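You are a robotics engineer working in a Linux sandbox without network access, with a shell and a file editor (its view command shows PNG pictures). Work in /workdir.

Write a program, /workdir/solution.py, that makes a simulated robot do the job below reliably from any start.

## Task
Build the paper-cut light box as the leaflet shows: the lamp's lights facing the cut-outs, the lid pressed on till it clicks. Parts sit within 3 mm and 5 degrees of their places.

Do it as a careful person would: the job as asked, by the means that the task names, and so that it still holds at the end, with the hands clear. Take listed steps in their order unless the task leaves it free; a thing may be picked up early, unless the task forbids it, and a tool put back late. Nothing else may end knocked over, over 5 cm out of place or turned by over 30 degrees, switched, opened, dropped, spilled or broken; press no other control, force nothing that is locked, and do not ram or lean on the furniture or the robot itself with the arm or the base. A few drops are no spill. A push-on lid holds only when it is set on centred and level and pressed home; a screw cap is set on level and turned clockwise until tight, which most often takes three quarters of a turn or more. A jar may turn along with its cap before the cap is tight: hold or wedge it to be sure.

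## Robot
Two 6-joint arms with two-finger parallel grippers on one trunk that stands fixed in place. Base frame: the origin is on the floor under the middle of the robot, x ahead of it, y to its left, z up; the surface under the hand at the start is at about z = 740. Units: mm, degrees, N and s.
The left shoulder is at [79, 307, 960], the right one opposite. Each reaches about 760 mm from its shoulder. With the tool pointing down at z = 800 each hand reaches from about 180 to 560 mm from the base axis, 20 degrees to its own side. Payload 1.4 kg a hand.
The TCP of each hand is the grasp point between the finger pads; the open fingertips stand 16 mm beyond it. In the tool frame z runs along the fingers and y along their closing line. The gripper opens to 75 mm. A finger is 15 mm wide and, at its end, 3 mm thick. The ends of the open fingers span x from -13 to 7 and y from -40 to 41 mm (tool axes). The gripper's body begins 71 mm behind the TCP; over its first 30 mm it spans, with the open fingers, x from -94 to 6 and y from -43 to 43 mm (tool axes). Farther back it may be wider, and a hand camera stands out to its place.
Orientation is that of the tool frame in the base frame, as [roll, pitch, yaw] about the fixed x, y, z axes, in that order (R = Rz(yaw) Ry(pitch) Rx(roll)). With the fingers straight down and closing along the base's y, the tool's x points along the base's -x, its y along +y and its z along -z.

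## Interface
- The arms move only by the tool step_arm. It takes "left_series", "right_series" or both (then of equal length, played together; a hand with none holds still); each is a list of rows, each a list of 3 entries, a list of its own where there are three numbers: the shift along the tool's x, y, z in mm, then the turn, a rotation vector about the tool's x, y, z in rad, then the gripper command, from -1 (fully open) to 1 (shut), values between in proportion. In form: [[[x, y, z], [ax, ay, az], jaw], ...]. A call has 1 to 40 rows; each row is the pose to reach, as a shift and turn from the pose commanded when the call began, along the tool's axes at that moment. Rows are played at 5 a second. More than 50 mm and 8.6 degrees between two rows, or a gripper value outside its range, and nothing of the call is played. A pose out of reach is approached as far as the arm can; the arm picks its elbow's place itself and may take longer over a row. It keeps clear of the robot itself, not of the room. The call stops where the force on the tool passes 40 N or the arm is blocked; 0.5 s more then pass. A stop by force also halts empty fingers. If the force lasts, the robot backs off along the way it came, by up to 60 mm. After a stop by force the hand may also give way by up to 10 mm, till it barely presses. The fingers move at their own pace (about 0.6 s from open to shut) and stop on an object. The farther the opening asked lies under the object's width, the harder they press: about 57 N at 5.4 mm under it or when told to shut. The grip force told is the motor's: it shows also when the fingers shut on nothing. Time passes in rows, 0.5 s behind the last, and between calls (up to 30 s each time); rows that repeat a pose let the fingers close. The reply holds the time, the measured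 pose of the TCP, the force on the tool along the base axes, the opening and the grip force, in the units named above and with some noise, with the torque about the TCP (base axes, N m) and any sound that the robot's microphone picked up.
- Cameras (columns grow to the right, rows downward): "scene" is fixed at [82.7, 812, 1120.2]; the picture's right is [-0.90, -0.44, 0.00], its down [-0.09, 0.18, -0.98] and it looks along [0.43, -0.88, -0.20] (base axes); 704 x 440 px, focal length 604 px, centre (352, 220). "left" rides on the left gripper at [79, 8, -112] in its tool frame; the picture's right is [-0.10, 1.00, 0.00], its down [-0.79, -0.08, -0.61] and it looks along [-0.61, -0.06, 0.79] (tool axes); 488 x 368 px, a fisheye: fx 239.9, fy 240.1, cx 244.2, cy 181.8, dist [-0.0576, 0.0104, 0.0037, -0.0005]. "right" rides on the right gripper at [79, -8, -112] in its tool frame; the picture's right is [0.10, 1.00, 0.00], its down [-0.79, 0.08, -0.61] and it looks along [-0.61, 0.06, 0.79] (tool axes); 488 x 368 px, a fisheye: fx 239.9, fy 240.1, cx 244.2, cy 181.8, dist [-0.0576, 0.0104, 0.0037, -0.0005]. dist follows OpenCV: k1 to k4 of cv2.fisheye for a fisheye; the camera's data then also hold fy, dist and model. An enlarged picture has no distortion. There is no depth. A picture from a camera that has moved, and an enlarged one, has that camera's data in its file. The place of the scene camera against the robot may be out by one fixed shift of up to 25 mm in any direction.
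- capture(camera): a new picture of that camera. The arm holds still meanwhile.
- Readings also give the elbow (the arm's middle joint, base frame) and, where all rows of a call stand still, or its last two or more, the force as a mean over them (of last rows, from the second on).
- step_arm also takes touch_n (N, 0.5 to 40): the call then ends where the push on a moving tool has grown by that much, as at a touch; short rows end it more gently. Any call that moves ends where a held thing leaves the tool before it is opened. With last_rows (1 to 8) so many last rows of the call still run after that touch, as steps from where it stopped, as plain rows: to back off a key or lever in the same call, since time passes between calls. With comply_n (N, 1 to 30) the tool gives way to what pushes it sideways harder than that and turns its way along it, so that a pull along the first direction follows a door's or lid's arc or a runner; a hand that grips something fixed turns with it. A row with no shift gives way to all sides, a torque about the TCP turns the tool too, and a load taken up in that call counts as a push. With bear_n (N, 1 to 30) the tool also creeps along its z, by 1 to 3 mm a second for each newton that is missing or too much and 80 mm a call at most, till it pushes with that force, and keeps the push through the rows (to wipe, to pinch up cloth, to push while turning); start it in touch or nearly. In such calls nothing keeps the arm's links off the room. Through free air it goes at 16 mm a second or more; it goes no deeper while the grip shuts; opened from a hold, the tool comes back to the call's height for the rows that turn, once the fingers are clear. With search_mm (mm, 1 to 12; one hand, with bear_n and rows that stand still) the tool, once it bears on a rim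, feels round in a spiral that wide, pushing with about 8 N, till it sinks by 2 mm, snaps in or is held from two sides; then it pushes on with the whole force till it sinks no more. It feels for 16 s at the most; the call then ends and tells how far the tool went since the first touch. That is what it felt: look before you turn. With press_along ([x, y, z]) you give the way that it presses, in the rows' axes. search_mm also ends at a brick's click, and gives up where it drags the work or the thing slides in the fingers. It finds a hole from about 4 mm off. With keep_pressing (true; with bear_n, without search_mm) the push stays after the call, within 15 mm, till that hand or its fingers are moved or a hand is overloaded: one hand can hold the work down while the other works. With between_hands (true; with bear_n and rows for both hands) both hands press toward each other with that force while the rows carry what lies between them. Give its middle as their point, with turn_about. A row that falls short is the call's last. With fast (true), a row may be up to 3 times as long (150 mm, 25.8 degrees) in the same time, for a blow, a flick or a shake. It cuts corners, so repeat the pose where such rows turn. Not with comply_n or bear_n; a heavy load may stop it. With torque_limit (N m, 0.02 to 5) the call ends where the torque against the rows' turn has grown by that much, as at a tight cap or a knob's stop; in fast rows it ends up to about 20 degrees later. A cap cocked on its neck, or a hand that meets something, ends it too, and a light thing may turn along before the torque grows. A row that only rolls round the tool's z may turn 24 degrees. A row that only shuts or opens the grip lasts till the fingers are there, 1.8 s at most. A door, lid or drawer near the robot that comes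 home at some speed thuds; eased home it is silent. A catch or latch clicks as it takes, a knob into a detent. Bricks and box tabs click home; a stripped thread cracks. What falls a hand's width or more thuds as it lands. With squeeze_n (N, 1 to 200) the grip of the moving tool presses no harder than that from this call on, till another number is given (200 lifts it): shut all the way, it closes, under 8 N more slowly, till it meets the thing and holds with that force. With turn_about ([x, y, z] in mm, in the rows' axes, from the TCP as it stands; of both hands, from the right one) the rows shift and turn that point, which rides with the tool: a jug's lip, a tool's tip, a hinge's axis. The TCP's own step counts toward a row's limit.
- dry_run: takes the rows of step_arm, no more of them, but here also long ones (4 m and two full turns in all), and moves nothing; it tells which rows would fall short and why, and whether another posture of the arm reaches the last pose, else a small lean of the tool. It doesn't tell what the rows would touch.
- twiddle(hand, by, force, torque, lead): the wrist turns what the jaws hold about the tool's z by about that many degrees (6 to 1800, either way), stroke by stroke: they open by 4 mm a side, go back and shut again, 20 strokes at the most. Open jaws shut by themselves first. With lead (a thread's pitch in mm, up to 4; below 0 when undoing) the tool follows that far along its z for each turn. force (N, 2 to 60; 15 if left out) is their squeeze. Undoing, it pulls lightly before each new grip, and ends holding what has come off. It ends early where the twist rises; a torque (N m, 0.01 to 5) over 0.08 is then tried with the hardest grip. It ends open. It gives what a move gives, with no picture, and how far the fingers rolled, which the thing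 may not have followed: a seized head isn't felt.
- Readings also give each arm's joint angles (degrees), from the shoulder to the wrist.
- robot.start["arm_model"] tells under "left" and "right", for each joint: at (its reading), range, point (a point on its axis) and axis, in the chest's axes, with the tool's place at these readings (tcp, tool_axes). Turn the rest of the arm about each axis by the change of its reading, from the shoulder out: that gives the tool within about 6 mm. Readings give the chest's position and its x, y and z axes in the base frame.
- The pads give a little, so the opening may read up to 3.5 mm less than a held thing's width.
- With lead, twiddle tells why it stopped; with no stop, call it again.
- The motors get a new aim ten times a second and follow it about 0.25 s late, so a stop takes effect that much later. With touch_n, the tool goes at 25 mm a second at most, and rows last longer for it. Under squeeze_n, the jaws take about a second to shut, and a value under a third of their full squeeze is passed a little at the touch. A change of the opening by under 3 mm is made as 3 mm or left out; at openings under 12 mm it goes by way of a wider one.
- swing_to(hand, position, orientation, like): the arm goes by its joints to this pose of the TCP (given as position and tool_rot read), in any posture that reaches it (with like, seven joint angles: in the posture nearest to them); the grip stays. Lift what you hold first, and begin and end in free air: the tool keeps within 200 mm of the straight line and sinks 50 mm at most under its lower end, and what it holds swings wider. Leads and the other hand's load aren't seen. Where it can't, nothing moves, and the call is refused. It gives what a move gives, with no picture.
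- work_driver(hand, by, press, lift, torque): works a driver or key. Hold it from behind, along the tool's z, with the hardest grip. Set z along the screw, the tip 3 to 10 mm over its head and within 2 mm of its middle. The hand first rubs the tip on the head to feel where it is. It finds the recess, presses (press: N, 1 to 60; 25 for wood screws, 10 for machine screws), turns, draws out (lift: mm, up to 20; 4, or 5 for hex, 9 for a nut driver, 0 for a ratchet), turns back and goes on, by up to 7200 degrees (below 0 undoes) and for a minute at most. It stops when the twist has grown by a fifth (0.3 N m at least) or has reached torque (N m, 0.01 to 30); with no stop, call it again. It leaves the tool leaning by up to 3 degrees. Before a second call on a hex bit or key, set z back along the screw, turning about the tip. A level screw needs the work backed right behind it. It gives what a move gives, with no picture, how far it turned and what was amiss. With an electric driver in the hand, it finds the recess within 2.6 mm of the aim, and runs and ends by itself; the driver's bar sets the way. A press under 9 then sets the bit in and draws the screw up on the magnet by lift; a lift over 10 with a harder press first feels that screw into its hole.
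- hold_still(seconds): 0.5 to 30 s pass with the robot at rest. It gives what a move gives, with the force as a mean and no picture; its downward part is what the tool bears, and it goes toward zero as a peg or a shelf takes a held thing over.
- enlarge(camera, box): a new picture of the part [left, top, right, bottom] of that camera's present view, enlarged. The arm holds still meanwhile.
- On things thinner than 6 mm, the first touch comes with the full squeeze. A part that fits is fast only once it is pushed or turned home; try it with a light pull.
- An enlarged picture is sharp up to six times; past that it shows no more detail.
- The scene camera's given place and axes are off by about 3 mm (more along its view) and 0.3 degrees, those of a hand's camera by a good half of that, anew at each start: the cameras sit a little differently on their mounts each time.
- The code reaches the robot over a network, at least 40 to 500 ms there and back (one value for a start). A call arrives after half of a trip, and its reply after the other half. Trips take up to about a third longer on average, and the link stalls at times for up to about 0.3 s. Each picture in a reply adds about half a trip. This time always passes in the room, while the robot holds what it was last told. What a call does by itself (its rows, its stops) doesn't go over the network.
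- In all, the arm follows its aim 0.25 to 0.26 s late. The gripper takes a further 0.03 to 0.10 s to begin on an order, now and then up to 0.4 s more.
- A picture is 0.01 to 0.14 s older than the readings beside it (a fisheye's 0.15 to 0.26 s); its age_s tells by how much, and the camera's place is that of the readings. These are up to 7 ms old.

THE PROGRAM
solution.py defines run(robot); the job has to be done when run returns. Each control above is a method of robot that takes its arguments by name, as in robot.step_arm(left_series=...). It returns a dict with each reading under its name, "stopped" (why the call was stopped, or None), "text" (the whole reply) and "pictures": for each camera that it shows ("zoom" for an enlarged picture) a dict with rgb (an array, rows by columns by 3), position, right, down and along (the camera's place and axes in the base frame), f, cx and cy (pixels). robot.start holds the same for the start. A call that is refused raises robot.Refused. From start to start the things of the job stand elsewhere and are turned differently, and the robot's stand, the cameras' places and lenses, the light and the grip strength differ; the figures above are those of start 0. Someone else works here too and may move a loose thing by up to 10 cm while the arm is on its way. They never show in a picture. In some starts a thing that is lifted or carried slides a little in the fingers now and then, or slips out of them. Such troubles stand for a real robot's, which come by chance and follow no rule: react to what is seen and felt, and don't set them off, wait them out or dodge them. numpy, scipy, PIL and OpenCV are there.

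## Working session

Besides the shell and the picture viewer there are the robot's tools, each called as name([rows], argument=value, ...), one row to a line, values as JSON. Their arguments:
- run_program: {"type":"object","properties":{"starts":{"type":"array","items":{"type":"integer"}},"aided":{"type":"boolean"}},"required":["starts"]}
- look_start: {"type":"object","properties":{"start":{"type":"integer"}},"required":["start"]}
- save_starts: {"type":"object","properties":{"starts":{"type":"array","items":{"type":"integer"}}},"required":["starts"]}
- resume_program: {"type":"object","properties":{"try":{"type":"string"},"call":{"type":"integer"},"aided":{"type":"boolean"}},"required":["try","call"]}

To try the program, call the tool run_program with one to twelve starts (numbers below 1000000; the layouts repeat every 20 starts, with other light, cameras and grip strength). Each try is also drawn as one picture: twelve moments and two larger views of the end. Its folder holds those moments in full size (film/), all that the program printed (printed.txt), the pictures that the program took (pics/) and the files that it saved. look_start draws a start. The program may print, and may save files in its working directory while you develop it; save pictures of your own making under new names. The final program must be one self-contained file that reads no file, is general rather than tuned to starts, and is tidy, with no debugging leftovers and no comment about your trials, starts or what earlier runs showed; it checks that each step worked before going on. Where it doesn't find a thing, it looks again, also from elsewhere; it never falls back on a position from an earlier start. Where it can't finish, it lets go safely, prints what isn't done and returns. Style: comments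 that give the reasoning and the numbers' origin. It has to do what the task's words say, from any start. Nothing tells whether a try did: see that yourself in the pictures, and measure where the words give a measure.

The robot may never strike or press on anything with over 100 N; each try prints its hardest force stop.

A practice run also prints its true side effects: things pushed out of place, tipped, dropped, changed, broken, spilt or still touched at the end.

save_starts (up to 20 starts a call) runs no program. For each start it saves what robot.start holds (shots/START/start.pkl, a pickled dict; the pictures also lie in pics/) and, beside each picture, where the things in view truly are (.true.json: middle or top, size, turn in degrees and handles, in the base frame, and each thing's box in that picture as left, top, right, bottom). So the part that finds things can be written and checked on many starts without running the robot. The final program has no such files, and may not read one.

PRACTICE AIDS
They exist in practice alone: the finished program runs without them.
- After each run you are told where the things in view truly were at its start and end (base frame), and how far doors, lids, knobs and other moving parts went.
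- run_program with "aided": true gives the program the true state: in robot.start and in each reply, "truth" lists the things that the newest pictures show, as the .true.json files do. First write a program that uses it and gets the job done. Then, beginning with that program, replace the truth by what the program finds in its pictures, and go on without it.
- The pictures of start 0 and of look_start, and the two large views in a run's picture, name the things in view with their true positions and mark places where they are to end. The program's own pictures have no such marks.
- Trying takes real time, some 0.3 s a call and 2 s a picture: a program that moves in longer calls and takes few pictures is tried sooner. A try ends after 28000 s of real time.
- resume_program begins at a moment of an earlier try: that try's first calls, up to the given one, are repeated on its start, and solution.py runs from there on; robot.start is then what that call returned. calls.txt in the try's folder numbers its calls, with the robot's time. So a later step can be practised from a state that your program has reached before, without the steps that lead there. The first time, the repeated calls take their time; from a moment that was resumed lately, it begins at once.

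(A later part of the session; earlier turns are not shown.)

```bash
cd /workdir && cat src/b_vision.py src/c_arm.py
```

```text
# ------------------------------------------------------------------------------------- vision

class Shot:
    """One picture of a hand camera, whole (fisheye) or enlarged (pinhole)."""

    def __init__(self, arm, picture):
        self.arm, self.rgb = arm, picture['rgb']
        self.dist = picture.get('dist') if picture.get('model') == 'fisheye' else None
        self.focal = np.array([picture['f'], picture.get('fy', picture['f'])])
        self.centre = np.array([picture['cx'], picture['cy']]) - .5
        self.zoom = picture['f'] / 240
        # Logarithms make an edge's strength the same under any brightness and colour cast.
        light = np.log(cv2.GaussianBlur(self.rgb.astype(np.float32), (0, 0), .6) + 12)
        red, green, blue = cv2.split(light)
        self.tones = cv2.merge([(red + green + blue) / 3, 1.5 * (red - blue),
                                1.5 * (green - (red + blue) / 2)])
        self.maps = {}

    def pixels(self, points):
        """Where points given in the camera's frame appear."""
        flat, depth = points[..., :2], points[..., 2:]
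        if self.dist is None:
            return flat / np.maximum(depth, 1e-3) * self.focal + self.centre
        off_axis = np.hypot(flat[..., :1], flat[..., 1:]) + 1e-9
        angle = np.arctan2(off_axis, depth)
        bend = np.polyval([*self.dist[::-1], 1], angle * angle)
        return flat * (angle * bend / off_axis) * self.focal + self.centre

    def project(self, points, camera=None):
        return self.pixels(moved(inv(self.arm.camera if camera is None else camera), points))

    def shows(self, pixels):
        height, width = self.rgb.shape[:2]
        u, v = pixels[..., 0], pixels[..., 1]
        inside = (u > 3) & (u < width - 4) & (v > 3) & (v < height - 4)
        if self.dist is not None:      # the fisheye's picture is a disc
            inside &= np.hypot(u - self.centre[0], v - self.centre[1]) < .97 * self.focal[0]
        return inside

    def sample(self, pixels):
        where = pixels.astype(np.float32).reshape(len(pixels), -1, 2)
        found = cv2.remap(self.tones, where, None, cv2.INTER_CUBIC,
                          borderMode=cv2.BORDER_REPLICATE)
        return found.reshape(pixels.shape[:-1] + (3,))

    def traces(self, T, points, ways):
        """For edge points of a body at pose T: pixels, unit normals, and pixels per mm of edge."""
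        to_camera = inv(self.arm.camera) @ T
        points = moved(to_camera, points)
        pixels = self.pixels(points)
        along = self.pixels(points + spun(to_camera, ways)) - pixels
        return pixels, unit(along)[..., ::-1] * [-1, 1], norm(along, axis=-1)

    def nearest_edge(self, pixels, normals, reach):
        """How far along each normal the likeliest edge lies, and a weight for its strength."""
        steps = np.arange(-np.ceil(reach) - 1, np.ceil(reach) + 1.01, .5)
        line = pixels[:, None] + steps[:, None] * normals[:, None]
        beside = 1.2 * normals[:, None, ::-1] * [-1, 1]
        profile = sum(self.sample(line + k * beside) for k in (-1, 0, 1)) / 3
        slope = norm(profile[:, 2:] - profile[:, :-2], axis=-1)
        before, here, after, steps = slope[:, :-2], slope[:, 1:-1], slope[:, 2:], steps[2:-2]
        merit = np.minimum(here, .25) * np.exp(-(steps / reach) ** 2)
        merit *= (here >= before) & (here > after)
        best = np.arange(len(pixels)), merit.argmax(1)
        a, b, c = before[best], here[best], after[best]
        offset = steps[best[1]] + np.clip(.25 * (a - c) / np.minimum(a - 2 * b + c, -1e-6), -.5, .5)
        # Grain makes slopes of about 0.02 a pixel; a clear edge has 0.08 or more.
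        return offset, np.clip((b - .02) / .06, 0, 1) * (merit[best] > 0)

    def edge_maps(self, blur):
        """Blurred edge strength above its surroundings, for twelve directions of the normal."""
        if blur not in self.maps:
            gx, gy = (cv2.Sobel(self.tones, -1, *order, scale=1 / 8) for order in ((1, 0), (0, 1)))
            straight, slanted = (gx * gx - gy * gy).sum(2), 2 * (gx * gy).sum(2)
            maps = []
            for angle in np.arange(12) * np.pi / 6:
                power = np.maximum(straight * np.cos(angle) + slanted * np.sin(angle), 0)
                near = cv2.GaussianBlur(np.minimum(np.sqrt(power) / .12, 1), (0, 0), blur)
                maps.append(near - cv2.GaussianBlur(near, (0, 0), 4 * blur))
            self.maps[blur] = np.array(maps)
        return self.maps[blur]

    def rate(self, poses, points, ways, blur):
        """How well edge points fall on edges of their own direction, for many poses at once."""
        maps, scores = self.edge_maps(blur), []
        for batch in np.array_split(poses, 1 + len(poses) * len(points) // 100000):
            pixels, normals, scale = self.traces(batch, points, ways)
            seen = self.shows(pixels)
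            u, v = np.moveaxis(np.where(seen[..., None], pixels + .5, 0).astype(int), -1, 0)
            way = np.rint(np.arctan2(normals[..., 1], normals[..., 0]) * 12 / np.pi).astype(int)
            scores.append((maps[way % 12, v, u] * seen * np.minimum(scale, 1.5)).sum(1))
        return np.concatenate(scores)


def behind_blocks(eye, points, blocks, margin=-.25):
    """As a rule the blocks are shrunk a little, so as not to hide the edges that lie on them."""
    rays = points - eye
    rays = np.where(abs(rays) < 1e-9, 1e-9, rays)[:, None]
    a, b = (blocks[:, 0] - margin - eye) / rays, (blocks[:, 1] + margin - eye) / rays
    enter, leave = np.minimum(a, b).max(-1), np.maximum(a, b).min(-1)
    return ((enter < leave) & (enter < 1) & (leave > 0)).any(1)


def behind_balls(eye, points, centres, radii):
    rays, centres = points - eye, centres - eye
    distance = norm(centres, axis=1)
    centres, radii, distance = (a[distance > radii] for a in (centres, radii, distance))
    along = unit(rays) @ centres.T
    nearest = np.clip(along, 0, norm(rays, axis=1)[:, None])
    return (distance ** 2 - 2 * nearest * along + nearest ** 2 < radii ** 2).any(1)


def peaks(scores, spots, apart, count):
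    """The best spots, no two of them closer than apart (given for each coordinate)."""
    scores, best = scores.copy(), []
    while len(best) < count and np.isfinite(scores.max()):
        best.append(spots[scores.argmax()])
        scores[(abs(spots - best[-1]) <= apart).all(1)] = -np.inf
    return best


def sensitivity(T, points, pull):
    """How residuals with these gradients change with a twist of the pose T."""
    back = inv(T)
    pull = spun(back, pull)
    return np.c_[pull, np.radians(np.cross(moved(back, points), pull))]


class Fit:
    """Moves hands and parts till their edges lie on those of the pictures.

    slack gives, for each body that may move, how far its place is expected to be off (six
    numbers along its own axes). All other bodies hold still and anchor the cameras.
    """

    def __init__(self, world, shots, slack):
        self.world, self.shots = world, shots
        self.slack = {body: np.array(sigma, float) for body, sigma in slack.items()}
        self.expected = self.state()

    def state(self):
        return {body: body.place for body in self.slack}

    def restore(self, state):
        for body, place in state.items():
            body.place = place

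    def visible(self, shots):
        """For each shot and body, the edge points in view."""
        views = []
        for shot, body in itertools.product(shots, self.world.bodies):
            points = moved(body.pose, body.shape.points)
            index = np.flatnonzero(shot.shows(shot.project(points)))
            index = index[~self.world.hidden(shot.arm.camera[:3, 3], points[index], of=body)]
            if len(index):
                views.append((shot, body, body.shape.points[index], body.shape.ways[index]))
        return views

    @staticmethod
    def match(view, reach):
        shot, body, points, ways = view
        pixels, normals, scale = shot.traces(body.pose, points, ways)
        offset, strength = shot.nearest_edge(pixels, normals, reach * shot.zoom ** .6)
        # Points that crowd into few pixels tell less than their number says.
        share = np.minimum(scale / shot.zoom, 1) * shot.shows(pixels)
        return pixels + offset[:, None] * normals, normals, offset, strength, share

    def descend(self, views, matches, reach):
        """One Gauss-Newton step; far matches count less (Cauchy weights)."""
        column = {body: slice(6 * k, 6 * k + 6) for k, body in enumerate(self.slack)}
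        stiffness = np.concatenate([sigma ** -2 for sigma in self.slack.values()])
        matrix = np.diag(stiffness)
        force = -stiffness * np.concatenate([gap(self.expected[b], b.place) for b in self.slack])
        for (shot, body, points, _), (found, normals, _, strength, share) in zip(views, matches):
            points = moved(body.pose, points)
            probes = points + np.r_[np.zeros((1, 3)), .1 * np.eye(3)][:, None]
            misses = ((shot.project(probes) - found) * normals).sum(-1)
            miss, pull = misses[0], (misses[1:] - misses[0]).T / .1
            jacobian = np.zeros((len(points), len(force)))
            for mover, sign in ((body, 1), (body.parent, 1), (shot.arm, -1)):
                if mover in column:
                    jacobian[:, column[mover]] += sign * sensitivity(mover.pose, points, pull)
            blur = shot.zoom ** .6
            weight = strength * share / (1 + (4 * miss / (reach * blur)) ** 2) / blur
            matrix += jacobian.T @ (jacobian * weight[:, None])
            force -= jacobian.T @ (weight * miss)
        step = np.linalg.solve(matrix, force)
        self.restore({body: body.place @ twist(step[column[body]]) for body in self.slack})

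    def refine(self, reaches=(6, 4, 3, 2)):
        """Fits from the present poses. Returns how many more edge points then agree than the
        two in five that would by chance in a busy picture, less a few for having strayed far."""
        views = self.visible(self.shots)
        for reach in reaches:
            matches = [self.match(view, reach) for view in views]
            for _ in range(2):
                self.descend(views, matches, reach)
        self.agree = dict.fromkeys(self.world.bodies, 0.)
        self.seen = dict.fromkeys(self.world.bodies, 0.)
        self.anchors = dict.fromkeys(self.world.arms, 0.)
        for view in views:
            shot, body = view[:2]
            _, _, offset, strength, share = self.match(view, 2)
            agree = (strength * share * np.exp(-(offset / shot.zoom ** .6) ** 2)).sum()
            self.agree[body] += agree
            self.seen[body] += share.sum()
            self.anchors[shot.arm] += 0 if body.parent in self.world.arms else agree
        surprise = sum(norm(gap(self.expected[body], body.place) / sigma) ** 2
                       for body, sigma in self.slack.items())
        return sum(self.agree.values()) - .4 * sum(self.seen.values()) - min(surprise / 2, 10)

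    def support(self, *bodies):
        """The share of these bodies' visible edges that the pictures confirm."""
        return sum(self.agree[b] for b in bodies) / max(sum(self.seen[b] for b in bodies), 15)

    def best_of(self, guesses, reaches=(5, 3, 2)):
        """Fits from the present places and from some changed ones; keeps what agrees best."""
        start, results = self.state(), []
        for guess in [{}, *guesses]:
            self.restore({**start, **guess})
            results.append((self.refine(reaches), self.state()))
        self.restore(max(results, key=lambda result: result[0])[1])
        self.refine((3, 2))

    def search_camera(self, shot, edges, origin, reach, step, count, blur):
        """Shifts the still parts' edges over a grid of twists about an origin, then fits the
        camera from the best few."""
        points = np.vstack([moved(body.pose, points) for body, points, _ in edges])
        ways = np.vstack([spun(body.pose, ways) for body, _, ways in edges])
        every = 1 + len(points) // 250
        spots = grid(*map(span, reach, step))
        shifts = origin @ twist(spots) @ inv(origin)
        scores = shot.rate(shifts, points[::every], ways[::every], blur)
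        best = twist(peaks(scores, spots, 2.1 * np.array(step), count))
        places = origin @ inv(best) @ inv(origin) @ shot.arm.place
        self.best_of([{shot.arm: place} for place in places], (3 * blur, 2 * blur, 3, 2))

    def sweep_table(self, shot):
        """Finds the kit anywhere within the arms' reach."""
        eye, edges = shot.arm.camera[:3, 3], []
        for body in self.world.bodies:
            index = ~self.world.hidden(eye, moved(body.pose, body.shape.points), arms=[])
            edges.append((body, body.shape.points[index], body.shape.ways[index]))
        self.search_camera(shot, edges, pose(), (200, 200, 0, 0, 0, 12), (8, 8, 1, 1, 1, 3), 8, 3)

    def aim_camera(self, shot, degrees):
        """Finds by how much a camera is turned from where it is read."""
        edges = [view[1:] for view in self.visible([shot]) if view[1].parent is not shot.arm]
        if sum(len(points) for _, points, _ in edges) > 40:
            self.search_camera(shot, edges, shot.arm.camera, [0] * 3 + [degrees] * 3,
                               (1, 1, 1, .7, .7, 1.4), 2 + int(degrees / 2), 2)

    def shift_camera(self, shot, body):
        """Finds by how much a camera is shifted against a body close before it."""
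        edges = [view[1:] for view in self.visible([shot]) if view[1] is body]
        if edges:
            self.search_camera(shot, edges, body.pose, (12, 12, 12, 0, 0, 0), [1.5] * 6, 4, 2)

    def seek(self, body, reach, step, centre=np.eye(4), shots=None, movers=None):
        """Searches a body's pose on a grid of twists (half widths and steps) about a centre.

        movers are the bodies whose places may be to blame: the body itself, or its hand.
        """
        spots = grid(*map(span, reach, step))
        poses, scores = body.pose @ centre @ twist(spots) @ inv(centre), np.zeros(len(spots))
        for shot in shots or self.shots:
            eye = moved(inv(body.pose), [shot.arm.camera[:3, 3]])[0]
            index = np.flatnonzero(~behind_blocks(eye, body.shape.points, body.shape.blocks))
            index = index[::1 + len(index) // 100]
            scores += shot.rate(poses, body.shape.points[index], body.shape.ways[index], 2.5)
        best = peaks(scores, spots, 1.5 * np.array(step), 3)
        changes = body.pose @ centre @ twist(best) @ inv(centre) @ inv(body.pose)
        self.best_of([{mover: mover.place @ inv(mover.pose) @ change @ mover.pose}
                      for mover in movers or [body] for change in changes])


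# -------------------------------------------------------------------------------- arm control

FRICTION = np.array([.38, 1.3, .85, .9, .9, .65])   # degrees by which a joint trails its aim,
SCATTER = np.array([.08, .2, .3, .24, .14, .13])    # and how that varies from move to move
STIFFNESS = np.array([80, 80, 80, 25, 10, 10.])     # N m/rad, roughly, from the force readings
LEVERS = np.array([9, 9, 7, 5, 4, 3.])              # mm that the hand sweeps for each degree


def allowed(aim):
    """A joint aim that the robot can take: within the ranges, and short of a straight elbow."""
    return np.clip(aim, LOWEST - [0, 0, 6, 0, 0, 0] + .3, HIGHEST - .3)


class Goal:
    """A tool pose, judged at probe points that ride on the tool, with a tolerance (mm) along
    each axis of a reference pose."""

    def __init__(self, tool, probes, reference, tolerance):
        self.tool, self.probes = tool, probes
        self.scale = reference[:3, :3] / tolerance

    def errors(self, tools):
        miss = (moved(tools, self.probes) - moved(self.tool, self.probes)) @ self.scale
        return miss.reshape(miss.shape[:-2] + (-1,))

    def miss(self, arm):
        """The worst error, in tolerances."""
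        return abs(self.errors(arm.pose)).max()


class Arm(Body):
    """One arm. As a Body, its pose is the best knowledge of where the tool truly is."""

    def __init__(self, world, name, side):
        super().__init__(name, None, np.eye(4))
        self.world, self.side, self.opening = world, side, 75.
        start = world.robot.start
        self.offsets = np.zeros(6)     # true joint angles less the read ones
        self.slip = np.eye(4)          # what the offsets leave unexplained near the last look
        self.stations = []             # pairs of read joint angles and seen tool pose
        self.seen_at = np.full(6, np.inf)              # the joint angles at the last look
        self.note(start)
        picture = start['pictures'][name]
        axes = np.c_[picture['right'], picture['down'], picture['along']]
        camera = pose(picture['position'], Rotation.from_matrix(axes).as_matrix())
        self.mount = inv(chain(side, self.q)[0]) @ camera
        self.aim = self.q
        # A joint rests at aim - sag - way * friction. Both are learned with a Kalman filter.
        self.trail = np.c_[np.zeros(6), FRICTION]
        self.doubt = np.tile(np.diag([.1, .04]), (6, 1, 1))

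    @property
    def camera(self):
        return self.pose @ self.mount

    @property
    def load(self):
        return next((body for body in self.world.bodies if body.parent is self), None)

    def tool_at(self, q):
        return inv(self.world.board_pose) @ chain(self.side, q + self.offsets)[0] @ self.slip

    def joints_at(self, T):
        return joints_for(self.side, self.world.board_pose @ T @ inv(self.slip)) - self.offsets

    def trust(self):
        """Keeps what a look has shown of the tool's pose, for the moves near it."""
        self.slip = np.eye(4)
        self.slip = inv(self.tool_at(self.q)) @ self.place

    def balls(self, q, opening=None, tool=None, loaded=False):
        """Centres and radii of balls that fill the arm at joint angles q: 13 for the links, then
        the gripper's, then points on its load."""
        centres, radii = link_balls(chain(self.side, q + self.offsets)[1])
        hand = gripper_balls(self.side, self.width if opening is None else opening)
        if loaded and self.load:
            shape = self.load.shape
            rim = moved(self.load.place, np.r_[shape.corners, shape.points[::7]])
            hand = np.r_[hand, np.c_[rim, np.zeros(len(rim))]]
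        tool = self.tool_at(q) if tool is None else tool
        return (np.concatenate([moved(inv(self.world.board_pose), centres),
                                moved(tool, hand[:, :3])], -2), np.r_[radii, hand[:, 3]])

    def note(self, reply):
        """Takes over a reply's readings. The tool's pose sharpens the rounded joint angles."""
        q = np.delete(reply[self.name + '_joint angles'], 2)
        R = Rotation.from_euler('xyz', reply[self.name + '_tool_rot'], degrees=True).as_matrix()
        tools = chain(self.side, q + np.r_[np.zeros((1, 6)), np.eye(6) * .1])[0]
        noise = np.array([.15] * 3 + [.07] * 3)
        jacobian = (gap(tools[0], tools[1:]) / .1 / noise).T
        miss = gap(tools[0], pose(reply[self.name + '_position'], R)) / noise
        self.q = q + np.linalg.solve(jacobian.T @ jacobian + np.eye(6) / .07 ** 2,
                                     jacobian.T @ miss)
        self.width = reply[self.name + '_gripper_width']
        self.place = self.tool_at(self.q)

    def send(self, aims, **options):
        """Plays joint aims as rows. A stop leaves the robot's own aim unknown, near the hand."""
        rows = [self.aim]
        for aim in aims:               # a row may go 50 mm and 8.6 degrees
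            step = gap(*chain(self.side, [rows[-1], aim])[0])
            count = 1 + int(max(norm(step[:3]) / 45, norm(step[3:]) / 7.8))
            rows += list(np.linspace(rows[-1], aim, count + 1)[1:])
        for first in range(1, len(rows), 40):
            batch = rows[first:first + 40]
            series = [[step[:3].tolist(), np.radians(step[3:]).tolist(), 1 - self.opening / 37.5]
                      for step in gap(chain(self.side, self.aim)[0], chain(self.side, batch)[0])]
            reply = self.world.call('step_arm', **{self.name + '_series': series}, **options)
            self.aim = batch[-1]
            if reply['stopped']:
                self.aim = self.q
                self.doubt[:, 0, 0] += .5
                break
        for arm in self.world.arms:
            part = arm.load
            if part and arm.width < part.shape.thickness / 5:
                part.attach(None)
                raise Dropped(part)
        return reply

    def follow(self, path, free=True, **options):
        """Moves through joint angles, leading each joint by its friction. The last row takes
        the lead off again, because a joint that is left under strain creeps and jumps.

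        free says that nothing is touched, so that what the joints trail by can be learned.
        """
        start, at, way, aims = self.q, self.q, np.zeros(6), []
        sag, friction = self.trail.T
        for q in path:
            moving = abs(q - at) > np.where(np.sign(q - at) == way, .01, .1)
            way, at = np.where(moving, np.sign(q - at), way), np.where(moving, q, at)
            aims.append(allowed(at + sag + way * friction))
        reply = self.send(aims + aims[-1:] * 2 + [allowed(at + sag)], **options)
        # Both change with the posture, the sag more so.
        self.doubt += np.diag([.002, .0006]) * (.5 + min(abs(self.q - start).max(), 40))
        if free and not reply['stopped']:
            for j in np.flatnonzero(way):
                row = np.array([1, way[j]])
                gain = self.doubt[j] @ row / (row @ self.doubt[j] @ row + SCATTER[j] ** 2)
                self.trail[j] += gain * (aims[-1][j] - self.q[j] - row @ self.trail[j])
                self.doubt[j] -= np.outer(gain, row @ self.doubt[j])
            # Trailing by more than this is no longer sag or friction: something is in the way.
            self.trail[:, 0] = np.clip(self.trail[:, 0], -4, 4)
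            self.trail[:, 1] = np.clip(self.trail[:, 1], .5 * FRICTION, 1.8 * FRICTION)
        return reply

    def sweep(self, corners):
        """Goes from joint angles to joint angles, easing in and out of each leg."""
        path, at = [], self.q
        for corner in corners:
            # 50 mm by the levers is well inside a row's limits of 50 mm and 8.6 degrees.
            count = 2 + int(max(abs(corner - at) @ LEVERS / 50, abs(corner - at).sum() / 7) * 1.5)
            share = np.arange(1, count + 1) / count
            path += list(at + np.outer(share * share * (3 - 2 * share), corner - at))
            at = corner
        return self.follow(path)

    def glide(self, T, step=8, **options):
        """Moves the tool along a straight line."""
        way = gap(self.pose, T)
        count = 1 + int(max(norm(way[:3]) / step, norm(way[3:]) / 2))
        path = self.joints_at(self.pose @ twist(np.outer(np.arange(1, count + 1) / count, way)))
        if leeway(path).min() < -4 or abs(np.diff(np.r_[[self.q], path], axis=0)).max() > 25:
            raise Trouble(f'the {self.name} arm cannot reach along its line')
        return self.follow(path, **options)

    def settle(self, goal, rounds=6):
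        """Creeps to a pose. Each joint that moves adds its scatter while the others stick fast,
        so of the sets of joints that can get there, each round moves the one that scatters least.
        """
        for _ in range(rounds):
            errors = goal.errors(self.tool_at(self.q + np.r_[np.zeros((1, 6)), np.eye(6) * .1]))
            error, jacobian = errors[0], (errors[1:] - errors[0]).T / .1
            if abs(error).max() < 1:
                return
            choices = []
            for chosen in grid(*[(0, 1)] * 6)[1:]:
                active = jacobian * chosen
                step = -np.linalg.solve(active.T @ active + .1 * np.eye(6), active.T @ error)
                step = np.clip(self.q + step, LOWEST - [0, 0, 3, 0, 0, 0], HIGHEST) - self.q
                step *= abs(step) > .1
                left = error + active @ step
                cost = left @ left + norm(active * SCATTER) ** 2 / 2 + .1 * step @ step
                choices.append(((not step.any(), abs(left).max() > .8, cost), step))
            step = min(choices, key=lambda choice: choice[0])[1]
            count = 1 + int(abs(step).sum() / 3)
            self.follow(self.q + np.outer(np.arange(1, count + 1) / count, step))

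    def descent(self, q, point):
        """The joints' change that lowers a point on the tool by 1 mm, with the shoulder alone."""
        heights = moved(self.tool_at(q + np.outer([0, 1], [0, 1, 0, 0, 0, 0])), [point])[:, 0, 2]
        return np.array([0, 1, 0, 0, 0, 0]) / (heights[0] - heights[1])

    def press(self, rest, newtons):
        """Pushes straight down on what the tool rests on at these joint angles.

        A lower pose as the aim would also bend the soft wrist and shove the work aside, so each
        joint's aim is led by just the torque that it has to give.
        """
        heights = self.tool_at(rest + np.r_[np.zeros((1, 6)), np.eye(6)])[:, 2, 3]
        lead = np.degrees(newtons * np.degrees(heights[0] - heights[1:]) / 1000 / STIFFNESS)
        aim = allowed(rest + lead + self.trail[:, 0] + np.clip(lead, -1, 1) * self.trail[:, 1])
        count = 2 + int(abs(aim - self.aim).sum() / 3)
        return self.send([*np.linspace(self.aim, aim, count)[1:], aim, aim])

    def grip(self, opening):
        """Works the fingers and returns the opening that they come to."""
        self.opening = opening
        self.send([self.aim] * 5)      # a second: they take 0.6 s and may start 0.4 s late
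        return self.width

    def shoot(self):
        return Shot(self, self.world.call('capture', camera=self.name)['pictures'][self.name])

    def enlarge(self, whole, focus):
        """A list with an enlargement that holds the focus points, if they are in view."""
        pixels = whole.project(focus)
        pixels = pixels[whole.shows(pixels)]
        if len(pixels) < 2:
            return []
        size = np.array(whole.rgb.shape[1::-1])
        half = np.clip(np.ptp(pixels, axis=0).max() / 2 + 12, 45, 120)
        middle = np.clip((pixels.min(0) + pixels.max(0)) / 2, half, size - half)
        reply = self.world.call('enlarge', camera=self.name,
                                box=np.r_[middle - half, middle + half].tolist())
        return [Shot(self, reply['pictures']['zoom'])]
```

```bash
cd /workdir && cat src/d_world.py src/e_scene.py
```

```text
# ------------------------------------------------------------------- the scene and ways through it

MAT_HEIGHT = 748                       # the table's top plus the board's 8 mm; refined by the looks
SPARE = 25                             # mm kept free around a travelling arm
GUARD = 20                             # mm more between the arms, or the robot cuts a move short
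PARKED = np.array([-10., -15, 85, 60, 90, 0])      # high over the board's end on the arm's side
HAND_SLACK = [8, 8, 8, 2, 2, 2]
STANDING = [4, 4, .01, .01, .01, 2]    # the slacks of a thing on the mat: seen from afar,
NUDGED = [1.5, 1.5, .01, .01, .01, .7]             # touched since it was seen closely,
AT_REST = [.2, .2, .01, .01, .01, .1]              # and left alone


def block_distance(points, T, hull):
    """Signed distance of points from a block."""
    beyond = abs(moved(inv(T), points) - hull.mean(0)) - np.ptp(hull, axis=0) / 2
    return norm(np.maximum(beyond, 0), axis=-1) + np.minimum(beyond.max(-1), 0)


def ball_distance(a, a_radii, b, b_radii):
    """The least distance between two sets of balls."""
    squares = ((a * a).sum(-1)[..., None] + (b * b).sum(-1)[..., None, :]
               - 2 * a @ np.swapaxes(b, -1, -2))
    return (np.sqrt(np.maximum(squares, 0)) - a_radii[:, None] - b_radii).min((-1, -2))


class World:
    """The robot, the bodies that it has found, and what keeps the arms off them."""

    def __init__(self, robot):
        self.robot, self.bodies = robot, []
        self.snaps = 0                 # how many the microphone has picked up
        self.random = np.random.default_rng(0)
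        self.board_pose = pose([450, 0, MAT_HEIGHT])   # only a frame to work in till it is found
        self.arms = [Arm(self, 'left', 1), Arm(self, 'right', -1)]

    def other(self, arm):
        return self.arms[arm is self.arms[0]]

    def call(self, control, **arguments):
        try:
            reply = getattr(self.robot, control)(**arguments)
        except self.robot.Refused as refusal:
            raise Trouble(f'the robot refused a call: {refusal}') from refusal
        self.snaps += 'snap' in reply['text']
        if 'out of reach' in reply['text']:            # the rest of the rows were left out
            reply['stopped'] = 'out of reach'
        if 'left_position' in reply:
            for arm in self.arms:
                arm.note(reply)
        return reply

    def hidden(self, eye, points, arms=None, of=None):
        """Which points can't be seen from the eye. For the points of another body a held part
        counts as 3 mm larger, or they would be matched to its outline."""
        covered = np.zeros(len(points), bool)
        for body in self.bodies:
            back = inv(body.pose)
            margin = 3 if body.parent in self.arms and of not in (None, body) else -.25
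            covered |= behind_blocks(moved(back, [eye])[0], moved(back, points),
                                     body.shape.blocks, margin)
        for arm in self.arms if arms is None else arms:
            covered |= behind_balls(eye, points, *arm.balls(arm.q, tool=arm.pose))
        return covered

    def calibrate(self, arms):
        """Explains all looks so far by one pose of the board and constant joint offsets."""
        for arm in arms:
            arm.stations = [s for s in arm.stations if abs(s[0] - arm.q).max() > 8][-11:]
            arm.stations.append((arm.q, arm.pose))
        origin = pose([*self.board_pose[:2, 3], MAT_HEIGHT])

        def misses(values):
            # The board lies level; the readings are some degrees off; posture adds 0.5 degrees.
            parts = [values / np.r_[200, 200, 4, .3, .3, 20, [1.5] * 12]]
            for arm, offsets in zip(self.arms, values[6:].reshape(2, 6)):
                if arm.stations:
                    q, seen = map(np.array, zip(*arm.stations))
                    miss = gap(chain(arm.side, q + offsets)[0], origin @ twist(values[:6]) @ seen)
                    parts.append((miss / [2.5, 2.5, 2.5, .5, .5, .5]).ravel())
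            return np.concatenate(parts)

        guess = np.r_[gap(origin, self.board_pose), self.arms[0].offsets, self.arms[1].offsets]
        values = least_squares(misses, guess, loss='soft_l1', f_scale=2, max_nfev=15).x
        self.board_pose = origin @ twist(values[:6])
        for arm, offsets in zip(self.arms, values[6:].reshape(2, 6)):
            arm.offsets = offsets
            arm.trust()

    def move_board(self, shift):
        """Notes that the board, with all that stands on it, has moved by this much."""
        self.board_pose = self.board_pose @ shift
        for arm in self.arms:
            arm.stations = [(q, inv(shift) @ seen) for q, seen in arm.stations]
            arm.place = inv(shift) @ arm.place

    def obstacles(self, ignore):
        to_board = inv(self.board_pose)
        blocks = [(np.eye(4), [(-2000, -2000, -100), (2000, 2000, 0)]),
                  # the leaflet leans back from just behind the board; a wall stands to the right
                  (pose([MAT[0], 0, -8], turn(1, 28)), [(0, -330, 0), (200, 330, 305)]),
                  (np.eye(4), [(-2000, -900, 0), (2000, -650, 2000)]),
                  # the robot's own plate and mast
                  (to_board, [(-76, -425, 815), (163, 425, 872)]),
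                  (to_board, [(-60, -50, 872), (60, 50, 2000)])]
        blocks += [(pose([x, y, 0]), [(-12, -51, 0), (12, 51, HOLDER_HEIGHT)]) for x, y in HOLDERS]
        blocks += [(pose([*LAMP_HOLDER, 0]), [(-19, -69, 0), (19, 69, HOLDER_HEIGHT)])]
        blocks += [(body.pose, body.shape.hull) for body in self.bodies[1:]
                   if body not in ignore and not isinstance(body.parent, Arm)]
        return [(T, np.array(hull, float)) for T, hull in blocks]

    def clearance(self, arm, q, opening=None, ignore=(), parked=False):
        """mm of free space round an arm and its load, for rows of joint angles.

        Bodies in ignore don't count. parked supposes that the other arm has made way.
        """
        centres, radii = arm.balls(q, opening, loaded=arm.load not in ignore)
        free = np.full(len(q), np.inf)
        for T, hull in self.obstacles(ignore):         # the shoulder's ball stays where it is
            free = np.minimum(free, (block_distance(centres[:, 1:], T, hull) - radii[1:]).min(-1))
        upper, hand, other = slice(0, 7), slice(13, None), self.other(arm)
        own = ball_distance(centres[:, upper], radii[upper], centres[:, hand], radii[hand])
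        others = other.balls(PARKED if parked else other.q, loaded=other.load not in ignore)
        return np.min([free, own, ball_distance(centres, radii, *others) - GUARD], axis=0)

    def route(self, arm, goal, efforts=((60, SPARE), (250, SPARE), (250, SPARE / 2))):
        """Joint angles to pass on the way to a goal, from a roadmap that is checked as needed.

        Each effort gives a number of random places to try and the room to keep.
        """
        ends = np.array([arm.q, goal])
        room = self.clearance(arm, ends)

        def passable(q, spare):
            # Next to the two ends, where it may be tight, the room needed grows with the way.
            away = abs(q[:, None] - ends) @ LEVERS
            needed = np.minimum(spare, (room - 1.5 + .06 * away).min(1))
            return (self.clearance(arm, q) >= needed) & (leeway(q) > min(0, *leeway(ends)) - 1)

        def link_is_free(a, b, spare):
            count = 3 + int(abs(b - a) @ LEVERS / 20)
            return passable(np.linspace(a, b, count), spare).all()

        if link_is_free(*ends, SPARE):
            return [goal]
        tools = arm.tool_at(ends)
        escapes = np.concatenate([arm.joints_at(backed(raised(tools, up), back))
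                                  for up, back in grid((0, 15, 40, 80, 120), (0, 25, 60))[1:]])
        for count, spare in efforts:
            between = arm.q + np.outer(self.random.uniform(-.1, 1.1, count), goal - arm.q)
            spread = self.random.normal(size=(count, 6)) * self.random.uniform(3, 25, (count, 1))
            nodes = np.r_[escapes, between + spread]
            nodes = np.r_[ends, nodes[passable(nodes, spare)]]
            lengths = norm((nodes[:, None] - nodes) * LEVERS, axis=-1) + 20
            checked = set()
            for _ in range(600):
                distance, previous = dijkstra(lengths, indices=1, return_predecessors=True)
                if np.isinf(distance[0]):
                    break
                path = [0]
                while path[-1] != 1:
                    path.append(previous[path[-1]])
                for a, b in set(zip(path, path[1:])) - checked:
                    checked.add((a, b))
                    if not link_is_free(nodes[a], nodes[b], spare):
                        lengths[a, b] = lengths[b, a] = np.inf
                        break
                else:
                    return list(nodes[path[1:]])
        return None

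    def travel(self, arm, goal):
        """Takes an arm through free air to joint angles; the other one makes way if it must."""
        other = self.other(arm)
        crowded = self.clearance(arm, goal[None])[0] < min(
            SPARE, self.clearance(arm, goal[None], parked=True)[0])
        if crowded and other.load is None:
            self.park(other)
        for _ in range(3):
            corners = self.route(arm, goal)
            if corners is None and other.load is None:
                self.park(other)
            elif corners is not None and not arm.sweep(corners)['stopped']:
                return
        raise Trouble(f'the {arm.name} arm finds no free way')

    def go(self, arm, T):
        """Travels to a tool pose. What the last look taught holds only near where it was made."""
        if abs(arm.joints_at(T) - arm.q).max() > 15:
            arm.slip = np.eye(4)
        self.travel(arm, np.clip(arm.joints_at(T), LOWEST, HIGHEST))

    def park(self, arm):
        if abs(PARKED - arm.q).max() > 3:
            corners = self.route(arm, PARKED)
            if corners is None or arm.sweep(corners)['stopped']:
                raise Trouble(f'the {arm.name} arm cannot draw back')
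            arm.slip = np.eye(4)

    def viewpoints(self, arm, targets, merit, distances):
        """Joint angles from which an arm's camera sees most of the target points, best first.

        merit rates directions from the targets to the camera; about 1 is worth a quarter of them.
        """
        count, draw = 6000, self.random
        outward = unit(draw.normal(size=(count, 3)) * [1, 1, .5] + [0, 0, .8])
        distance = draw.uniform(*distances, count)
        # The fingers point roughly at the targets: beside them lies the picture's free half.
        ahead = unit(-outward + .2 * draw.normal(size=(count, 3)))
        across = unit(np.cross(ahead, draw.normal(size=(count, 3))))
        R = np.stack([np.cross(across, ahead), across, ahead], -1)
        eyes = targets.mean(0) + outward * distance[:, None]
        tools = pose(eyes - R @ arm.mount[:3, 3], R)
        q = arm.joints_at(tools)
        cost = distance / 200 + abs(q - arm.q) @ LEVERS / 1500 - merit(outward)
        order = [k for k in np.argsort(cost) if leeway(q[k]) > 6][:300]
        order = np.array(order, int)[self.clearance(arm, q[order]) > SPARE + 15][:50]
        gripper = gripper_balls(arm.side, arm.width)
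        for k in order:
            seen = ~self.hidden(eyes[k], targets, [self.other(arm)])
            local = moved(inv(tools[k]), targets)
            seen &= ~behind_balls(arm.mount[:3, 3], local, gripper[:, :3], gripper[:, 3] + 5)
            rays = unit(moved(inv(arm.mount), local))
            seen &= (rays[:, 2] > .7) & (abs(rays[:, 1]) < .62)     # well inside the picture
            cost[k] -= 4 * seen.mean()
        return q[order[cost[order].argsort()]]

    def watch(self, arm, targets, merit=lambda outward: outward[:, 2], distances=(190, 330)):
        """Takes an arm's camera to the best place to look from that it finds a way to."""
        arm.slip = np.eye(4)
        for _ in range(2):
            for goal in self.viewpoints(arm, targets, merit, distances)[:12]:
                corners = self.route(arm, goal, efforts=[(60, SPARE)])
                if corners is not None and not arm.sweep(corners)['stopped']:
                    return
            self.park(arm)
        raise Trouble(f'the {arm.name} camera finds no place to look from')


# ------------------------------------------------------------------------------ finding the kit

# The leaflet's order, from the window backward, with each cut-out's tones against the grey mat:
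# lightness, red over blue and green over the other two, as Shot reckons them.
CUT_OUTS = {'snowman': (.1, 0, 0), 'fir tree': (-.7, -.3, .4), 'village': (-.7, 1.1, -.55),
            'mountain': (-.35, -.7, .3), 'night sky': (-.8, -1, -.1)}
SILLS = (24, 50, 31, 60, None)
SURE, LIKELY = .5, .35                 # shares of a body's edges that pictures have to confirm


class Scene(World):
    """Finds the kit and keeps track of it."""

    def __init__(self, robot):
        super().__init__(robot)
        self.board = Body('board', board_shape(), pose())
        self.frame = Body('frame', frame_shape(), pose([*FRAME_MARK, 0]))
        self.cards = [Body('cut-out', card_shape(), pose([x, y, 0])) for x, y in HOLDERS]
        self.lamp = Body('lamp', lamp_shape(), pose([*LAMP_HOLDER, 0]))
        self.lid = Body('lid', lid_shape(), pose())
        self.bodies = [self.board, self.frame, self.lamp, *self.cards]

    def find_board(self):
        """Looks from both sides, and from other places if that shows no board."""
        for x, y, pitch in ((330, 190, 15), (380, 230, 28), (290, 260, 5)):
            for arm in self.arms:      # these places are 130 mm over all that stands on the board
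                R = turn(2, -15 * arm.side) @ turn(1, -pitch) @ DOWN
                self.go(arm, inv(self.board_pose) @ pose([x, y * arm.side, 1000 + 2 * pitch], R))
            shots, supports = [arm.shoot() for arm in self.arms], []
            for shot in shots:
                fit = Fit(self, [shot], {shot.arm: [100, 100, 15, 4, 4, 8]})
                fit.sweep_table(shot)
                fit.aim_camera(shot, 3)
                supports.append(fit.support(self.board))
            # Each camera puts the board somewhere in the base frame; the two have to agree.
            boards = [chain(arm.side, arm.q)[0] @ inv(arm.pose) for arm in self.arms]
            if min(supports) > SURE and norm(gap(*boards)[:3]) < 80:
                self.board_pose = pose([*boards[0][:2, 3], MAT_HEIGHT])
                for arm in self.arms:
                    arm.stations = []
                self.calibrate(self.arms)
                return
            for arm in self.arms:
                arm.place = arm.tool_at(arm.q)
        raise Trouble('the board with the kit is not to be seen')

    def look(self, arms, part=None, slack=None, focus=None):
        """Fits these hands' cameras, the frame and the bodies in slack to new pictures.

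        The frame and the given part are searched for if they aren't where they should be.
        """
        shots = [arm.shoot() for arm in arms]
        for shot in shots:
            arm = shot.arm
            fit = Fit(self, [shot], {arm: HAND_SLACK})
            fit.refine()
            if abs(arm.q - arm.seen_at).max() > 10 or fit.support(self.board) < SURE:
                fit.restore(fit.expected)
                fit.aim_camera(shot, 7 if len(arm.stations) < 3 else 4)
            arm.seen_at = arm.q
        zooms = [] if focus is None else [z for s in shots for z in s.arm.enlarge(s, focus)]
        slack = {**dict.fromkeys(arms, HAND_SLACK), self.frame: AT_REST, **(slack or {})}
        fit = Fit(self, shots + zooms, slack)
        fit.refine((4, 3, 2, 2))
        for body, enough in ((self.frame, SURE if zooms else LIKELY), (part, SURE)):
            if body and fit.support(body) < enough and self.search_near(body, shots, fit):
                fit = Fit(self, shots + zooms, slack)
                fit.refine((4, 3, 2, 2))
        if zooms:
            self.try_rivals(fit, part, pose(focus.mean(0)))
        # Only a view that holds enough of the standing kit tells where a hand is on the board.
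        self.calibrate([arm for arm in arms if fit.anchors[arm] > 60])
        return fit

    def try_rivals(self, fit, part, centre):
        """Rows of like edges allow false fits, so the fit starts anew from places nearby."""
        for arm in self.arms:
            places = centre @ twist(self.random.normal(size=(3, 6))) @ inv(centre) @ arm.place
            fit.best_of([{arm: place} for place in places], (8, 6, 4, 3, 2, 2))
        hand = part.parent
        if hand in self.arms:
            fit.seek(part, (12, 12, 12, 0, 0, 0), [1.5] * 6, movers=(part, hand),
                     shots=[shot for shot in fit.shots if shot.arm is not hand])
        if hand in self.arms and part is not self.lid:
            # Its own hand sees a panel edge-on, and may have taken one face for the other.
            places = [part.squared(across) for across in (0, -1.5, 1.5)]
            fit.best_of([{part: places[0], hand: part.pose @ inv(places[0])}]
                        + [{part: place} for place in places])

    def search_near(self, body, shots, fit):
        """Searches a body wherever it can have got to. Says whether anything was changed."""
        if body.parent is None and body in (self.frame, self.lid):
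            return fit.seen[body] > 40 and self.search_mat(body, shots)
        if body.parent is self.frame:                  # it may hang anywhere in its slot
            Fit(self, shots, {body: [1, 1, 30, 1, .3, .3]}).seek(
                body, (0, 0, 60, 0, 0, 0), [2] * 6)
        elif body.parent in [shot.arm for shot in shots]:          # it may slide in the fingers
            Fit(self, shots, {body: [4, 10, 10, 12, 4, 2]}).seek(
                body, (15, 0, 15, 0, 28, 0), (2.5, 1, 2.5, 1, 2, 1), inv(body.place))
        else:
            Fit(self, shots[:1], fit.slack).shift_camera(shots[0], body)
        return True

    def search_mat(self, body, shots):
        """Searches these pictures for a thing that stands loose near where it was."""
        fit = Fit(self, shots, {body: [100, 100, .01, .01, .01, 90]})
        fit.seek(body, (120, 160, 0, 0, 0, 90), (5, 5, 1, 1, 1, 5))
        others = [other for other in self.bodies[1:] if body not in (other, other.parent)
                  and other.parent not in self.arms]
        mistaken = any(norm((other.pose - body.pose)[:2, 3]) < 20 for other in others)
        if fit.support(body) > SURE and fit.seen[body] > 30 and not mistaken:
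            return True
        fit.restore(fit.expected)
        return False

    def find_loose(self, body):
        """Looks from new places for a thing that someone has moved."""
        around = body.pose[:3, 3] + grid(span(100, 50), span(140, 70), [30])
        for arm in [arm for arm in self.arms if arm.load is None] * 2:
            self.watch(arm, around, distances=(280, 400))
            if self.search_mat(body, self.look([arm]).shots):
                return
        raise Trouble(f'the {body.name} is not to be seen')

    def tones_of(self, shot, points):
        """The median tones at those of the points that a picture shows, or None."""
        pixels = shot.project(points)
        seen = shot.shows(pixels) & ~self.hidden(shot.arm.camera[:3, 3], points)
        return np.median(shot.sample(pixels)[seen], axis=0) if seen.sum() >= 5 else None

    def name_cards(self, shots):
        """Tells the cut-outs apart by their colours, and sorts them into the leaflet's order."""
        bare = grid(span(140, 20), span(340, 20), [.5])
        band = grid((-1.1, 1.1), span(60, 5), (89, 95))
        tones = []
        for card in self.cards:
            views = [(self.tones_of(shot, moved(card.pose, band)), self.tones_of(shot, bare))
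                     for shot in shots]
            views = [a - b for a, b in views if a is not None and b is not None]
            if not views:
                return False
            tones.append(np.mean(views, axis=0))
        wanted = np.array(list(CUT_OUTS.values()))
        order = min(itertools.permutations(range(5)),
                    key=lambda order: norm(np.array(tones)[list(order)] - wanted))
        self.cards = [self.cards[k] for k in order]
        for card, name, sill in zip(self.cards, CUT_OUTS, SILLS):
            card.name, card.shape = name, card_shape(sill)
        return True

    def overview(self):
        """Looks over the mat from the front, with each hand over its own half."""
        front = grid((-130, -20), span(280, 40), (0, 90))
        for arm in self.arms:
            self.watch(arm, front[front[:, 1] * arm.side > -130],
                       lambda outward: outward[:, 2] - outward[:, 0], distances=(320, 420))
        return self.look(self.arms, slack={self.frame: NUDGED})

    def survey(self):
        """Finds the board, then the cut-outs and the lid."""
        self.find_board()
        for _ in range(3):
            fit = self.overview()
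            if fit.support(self.board) > SURE and self.name_cards(fit.shots):
                break
        else:
            raise Trouble('the cut-outs are not to be seen')
        self.lid.place = pose([-80, 0, 0])             # the search starts amid the free mat
        if self.lid not in self.bodies:
            self.bodies.append(self.lid)
        if not self.search_mat(self.lid, fit.shots):
            self.find_loose(self.lid)
```

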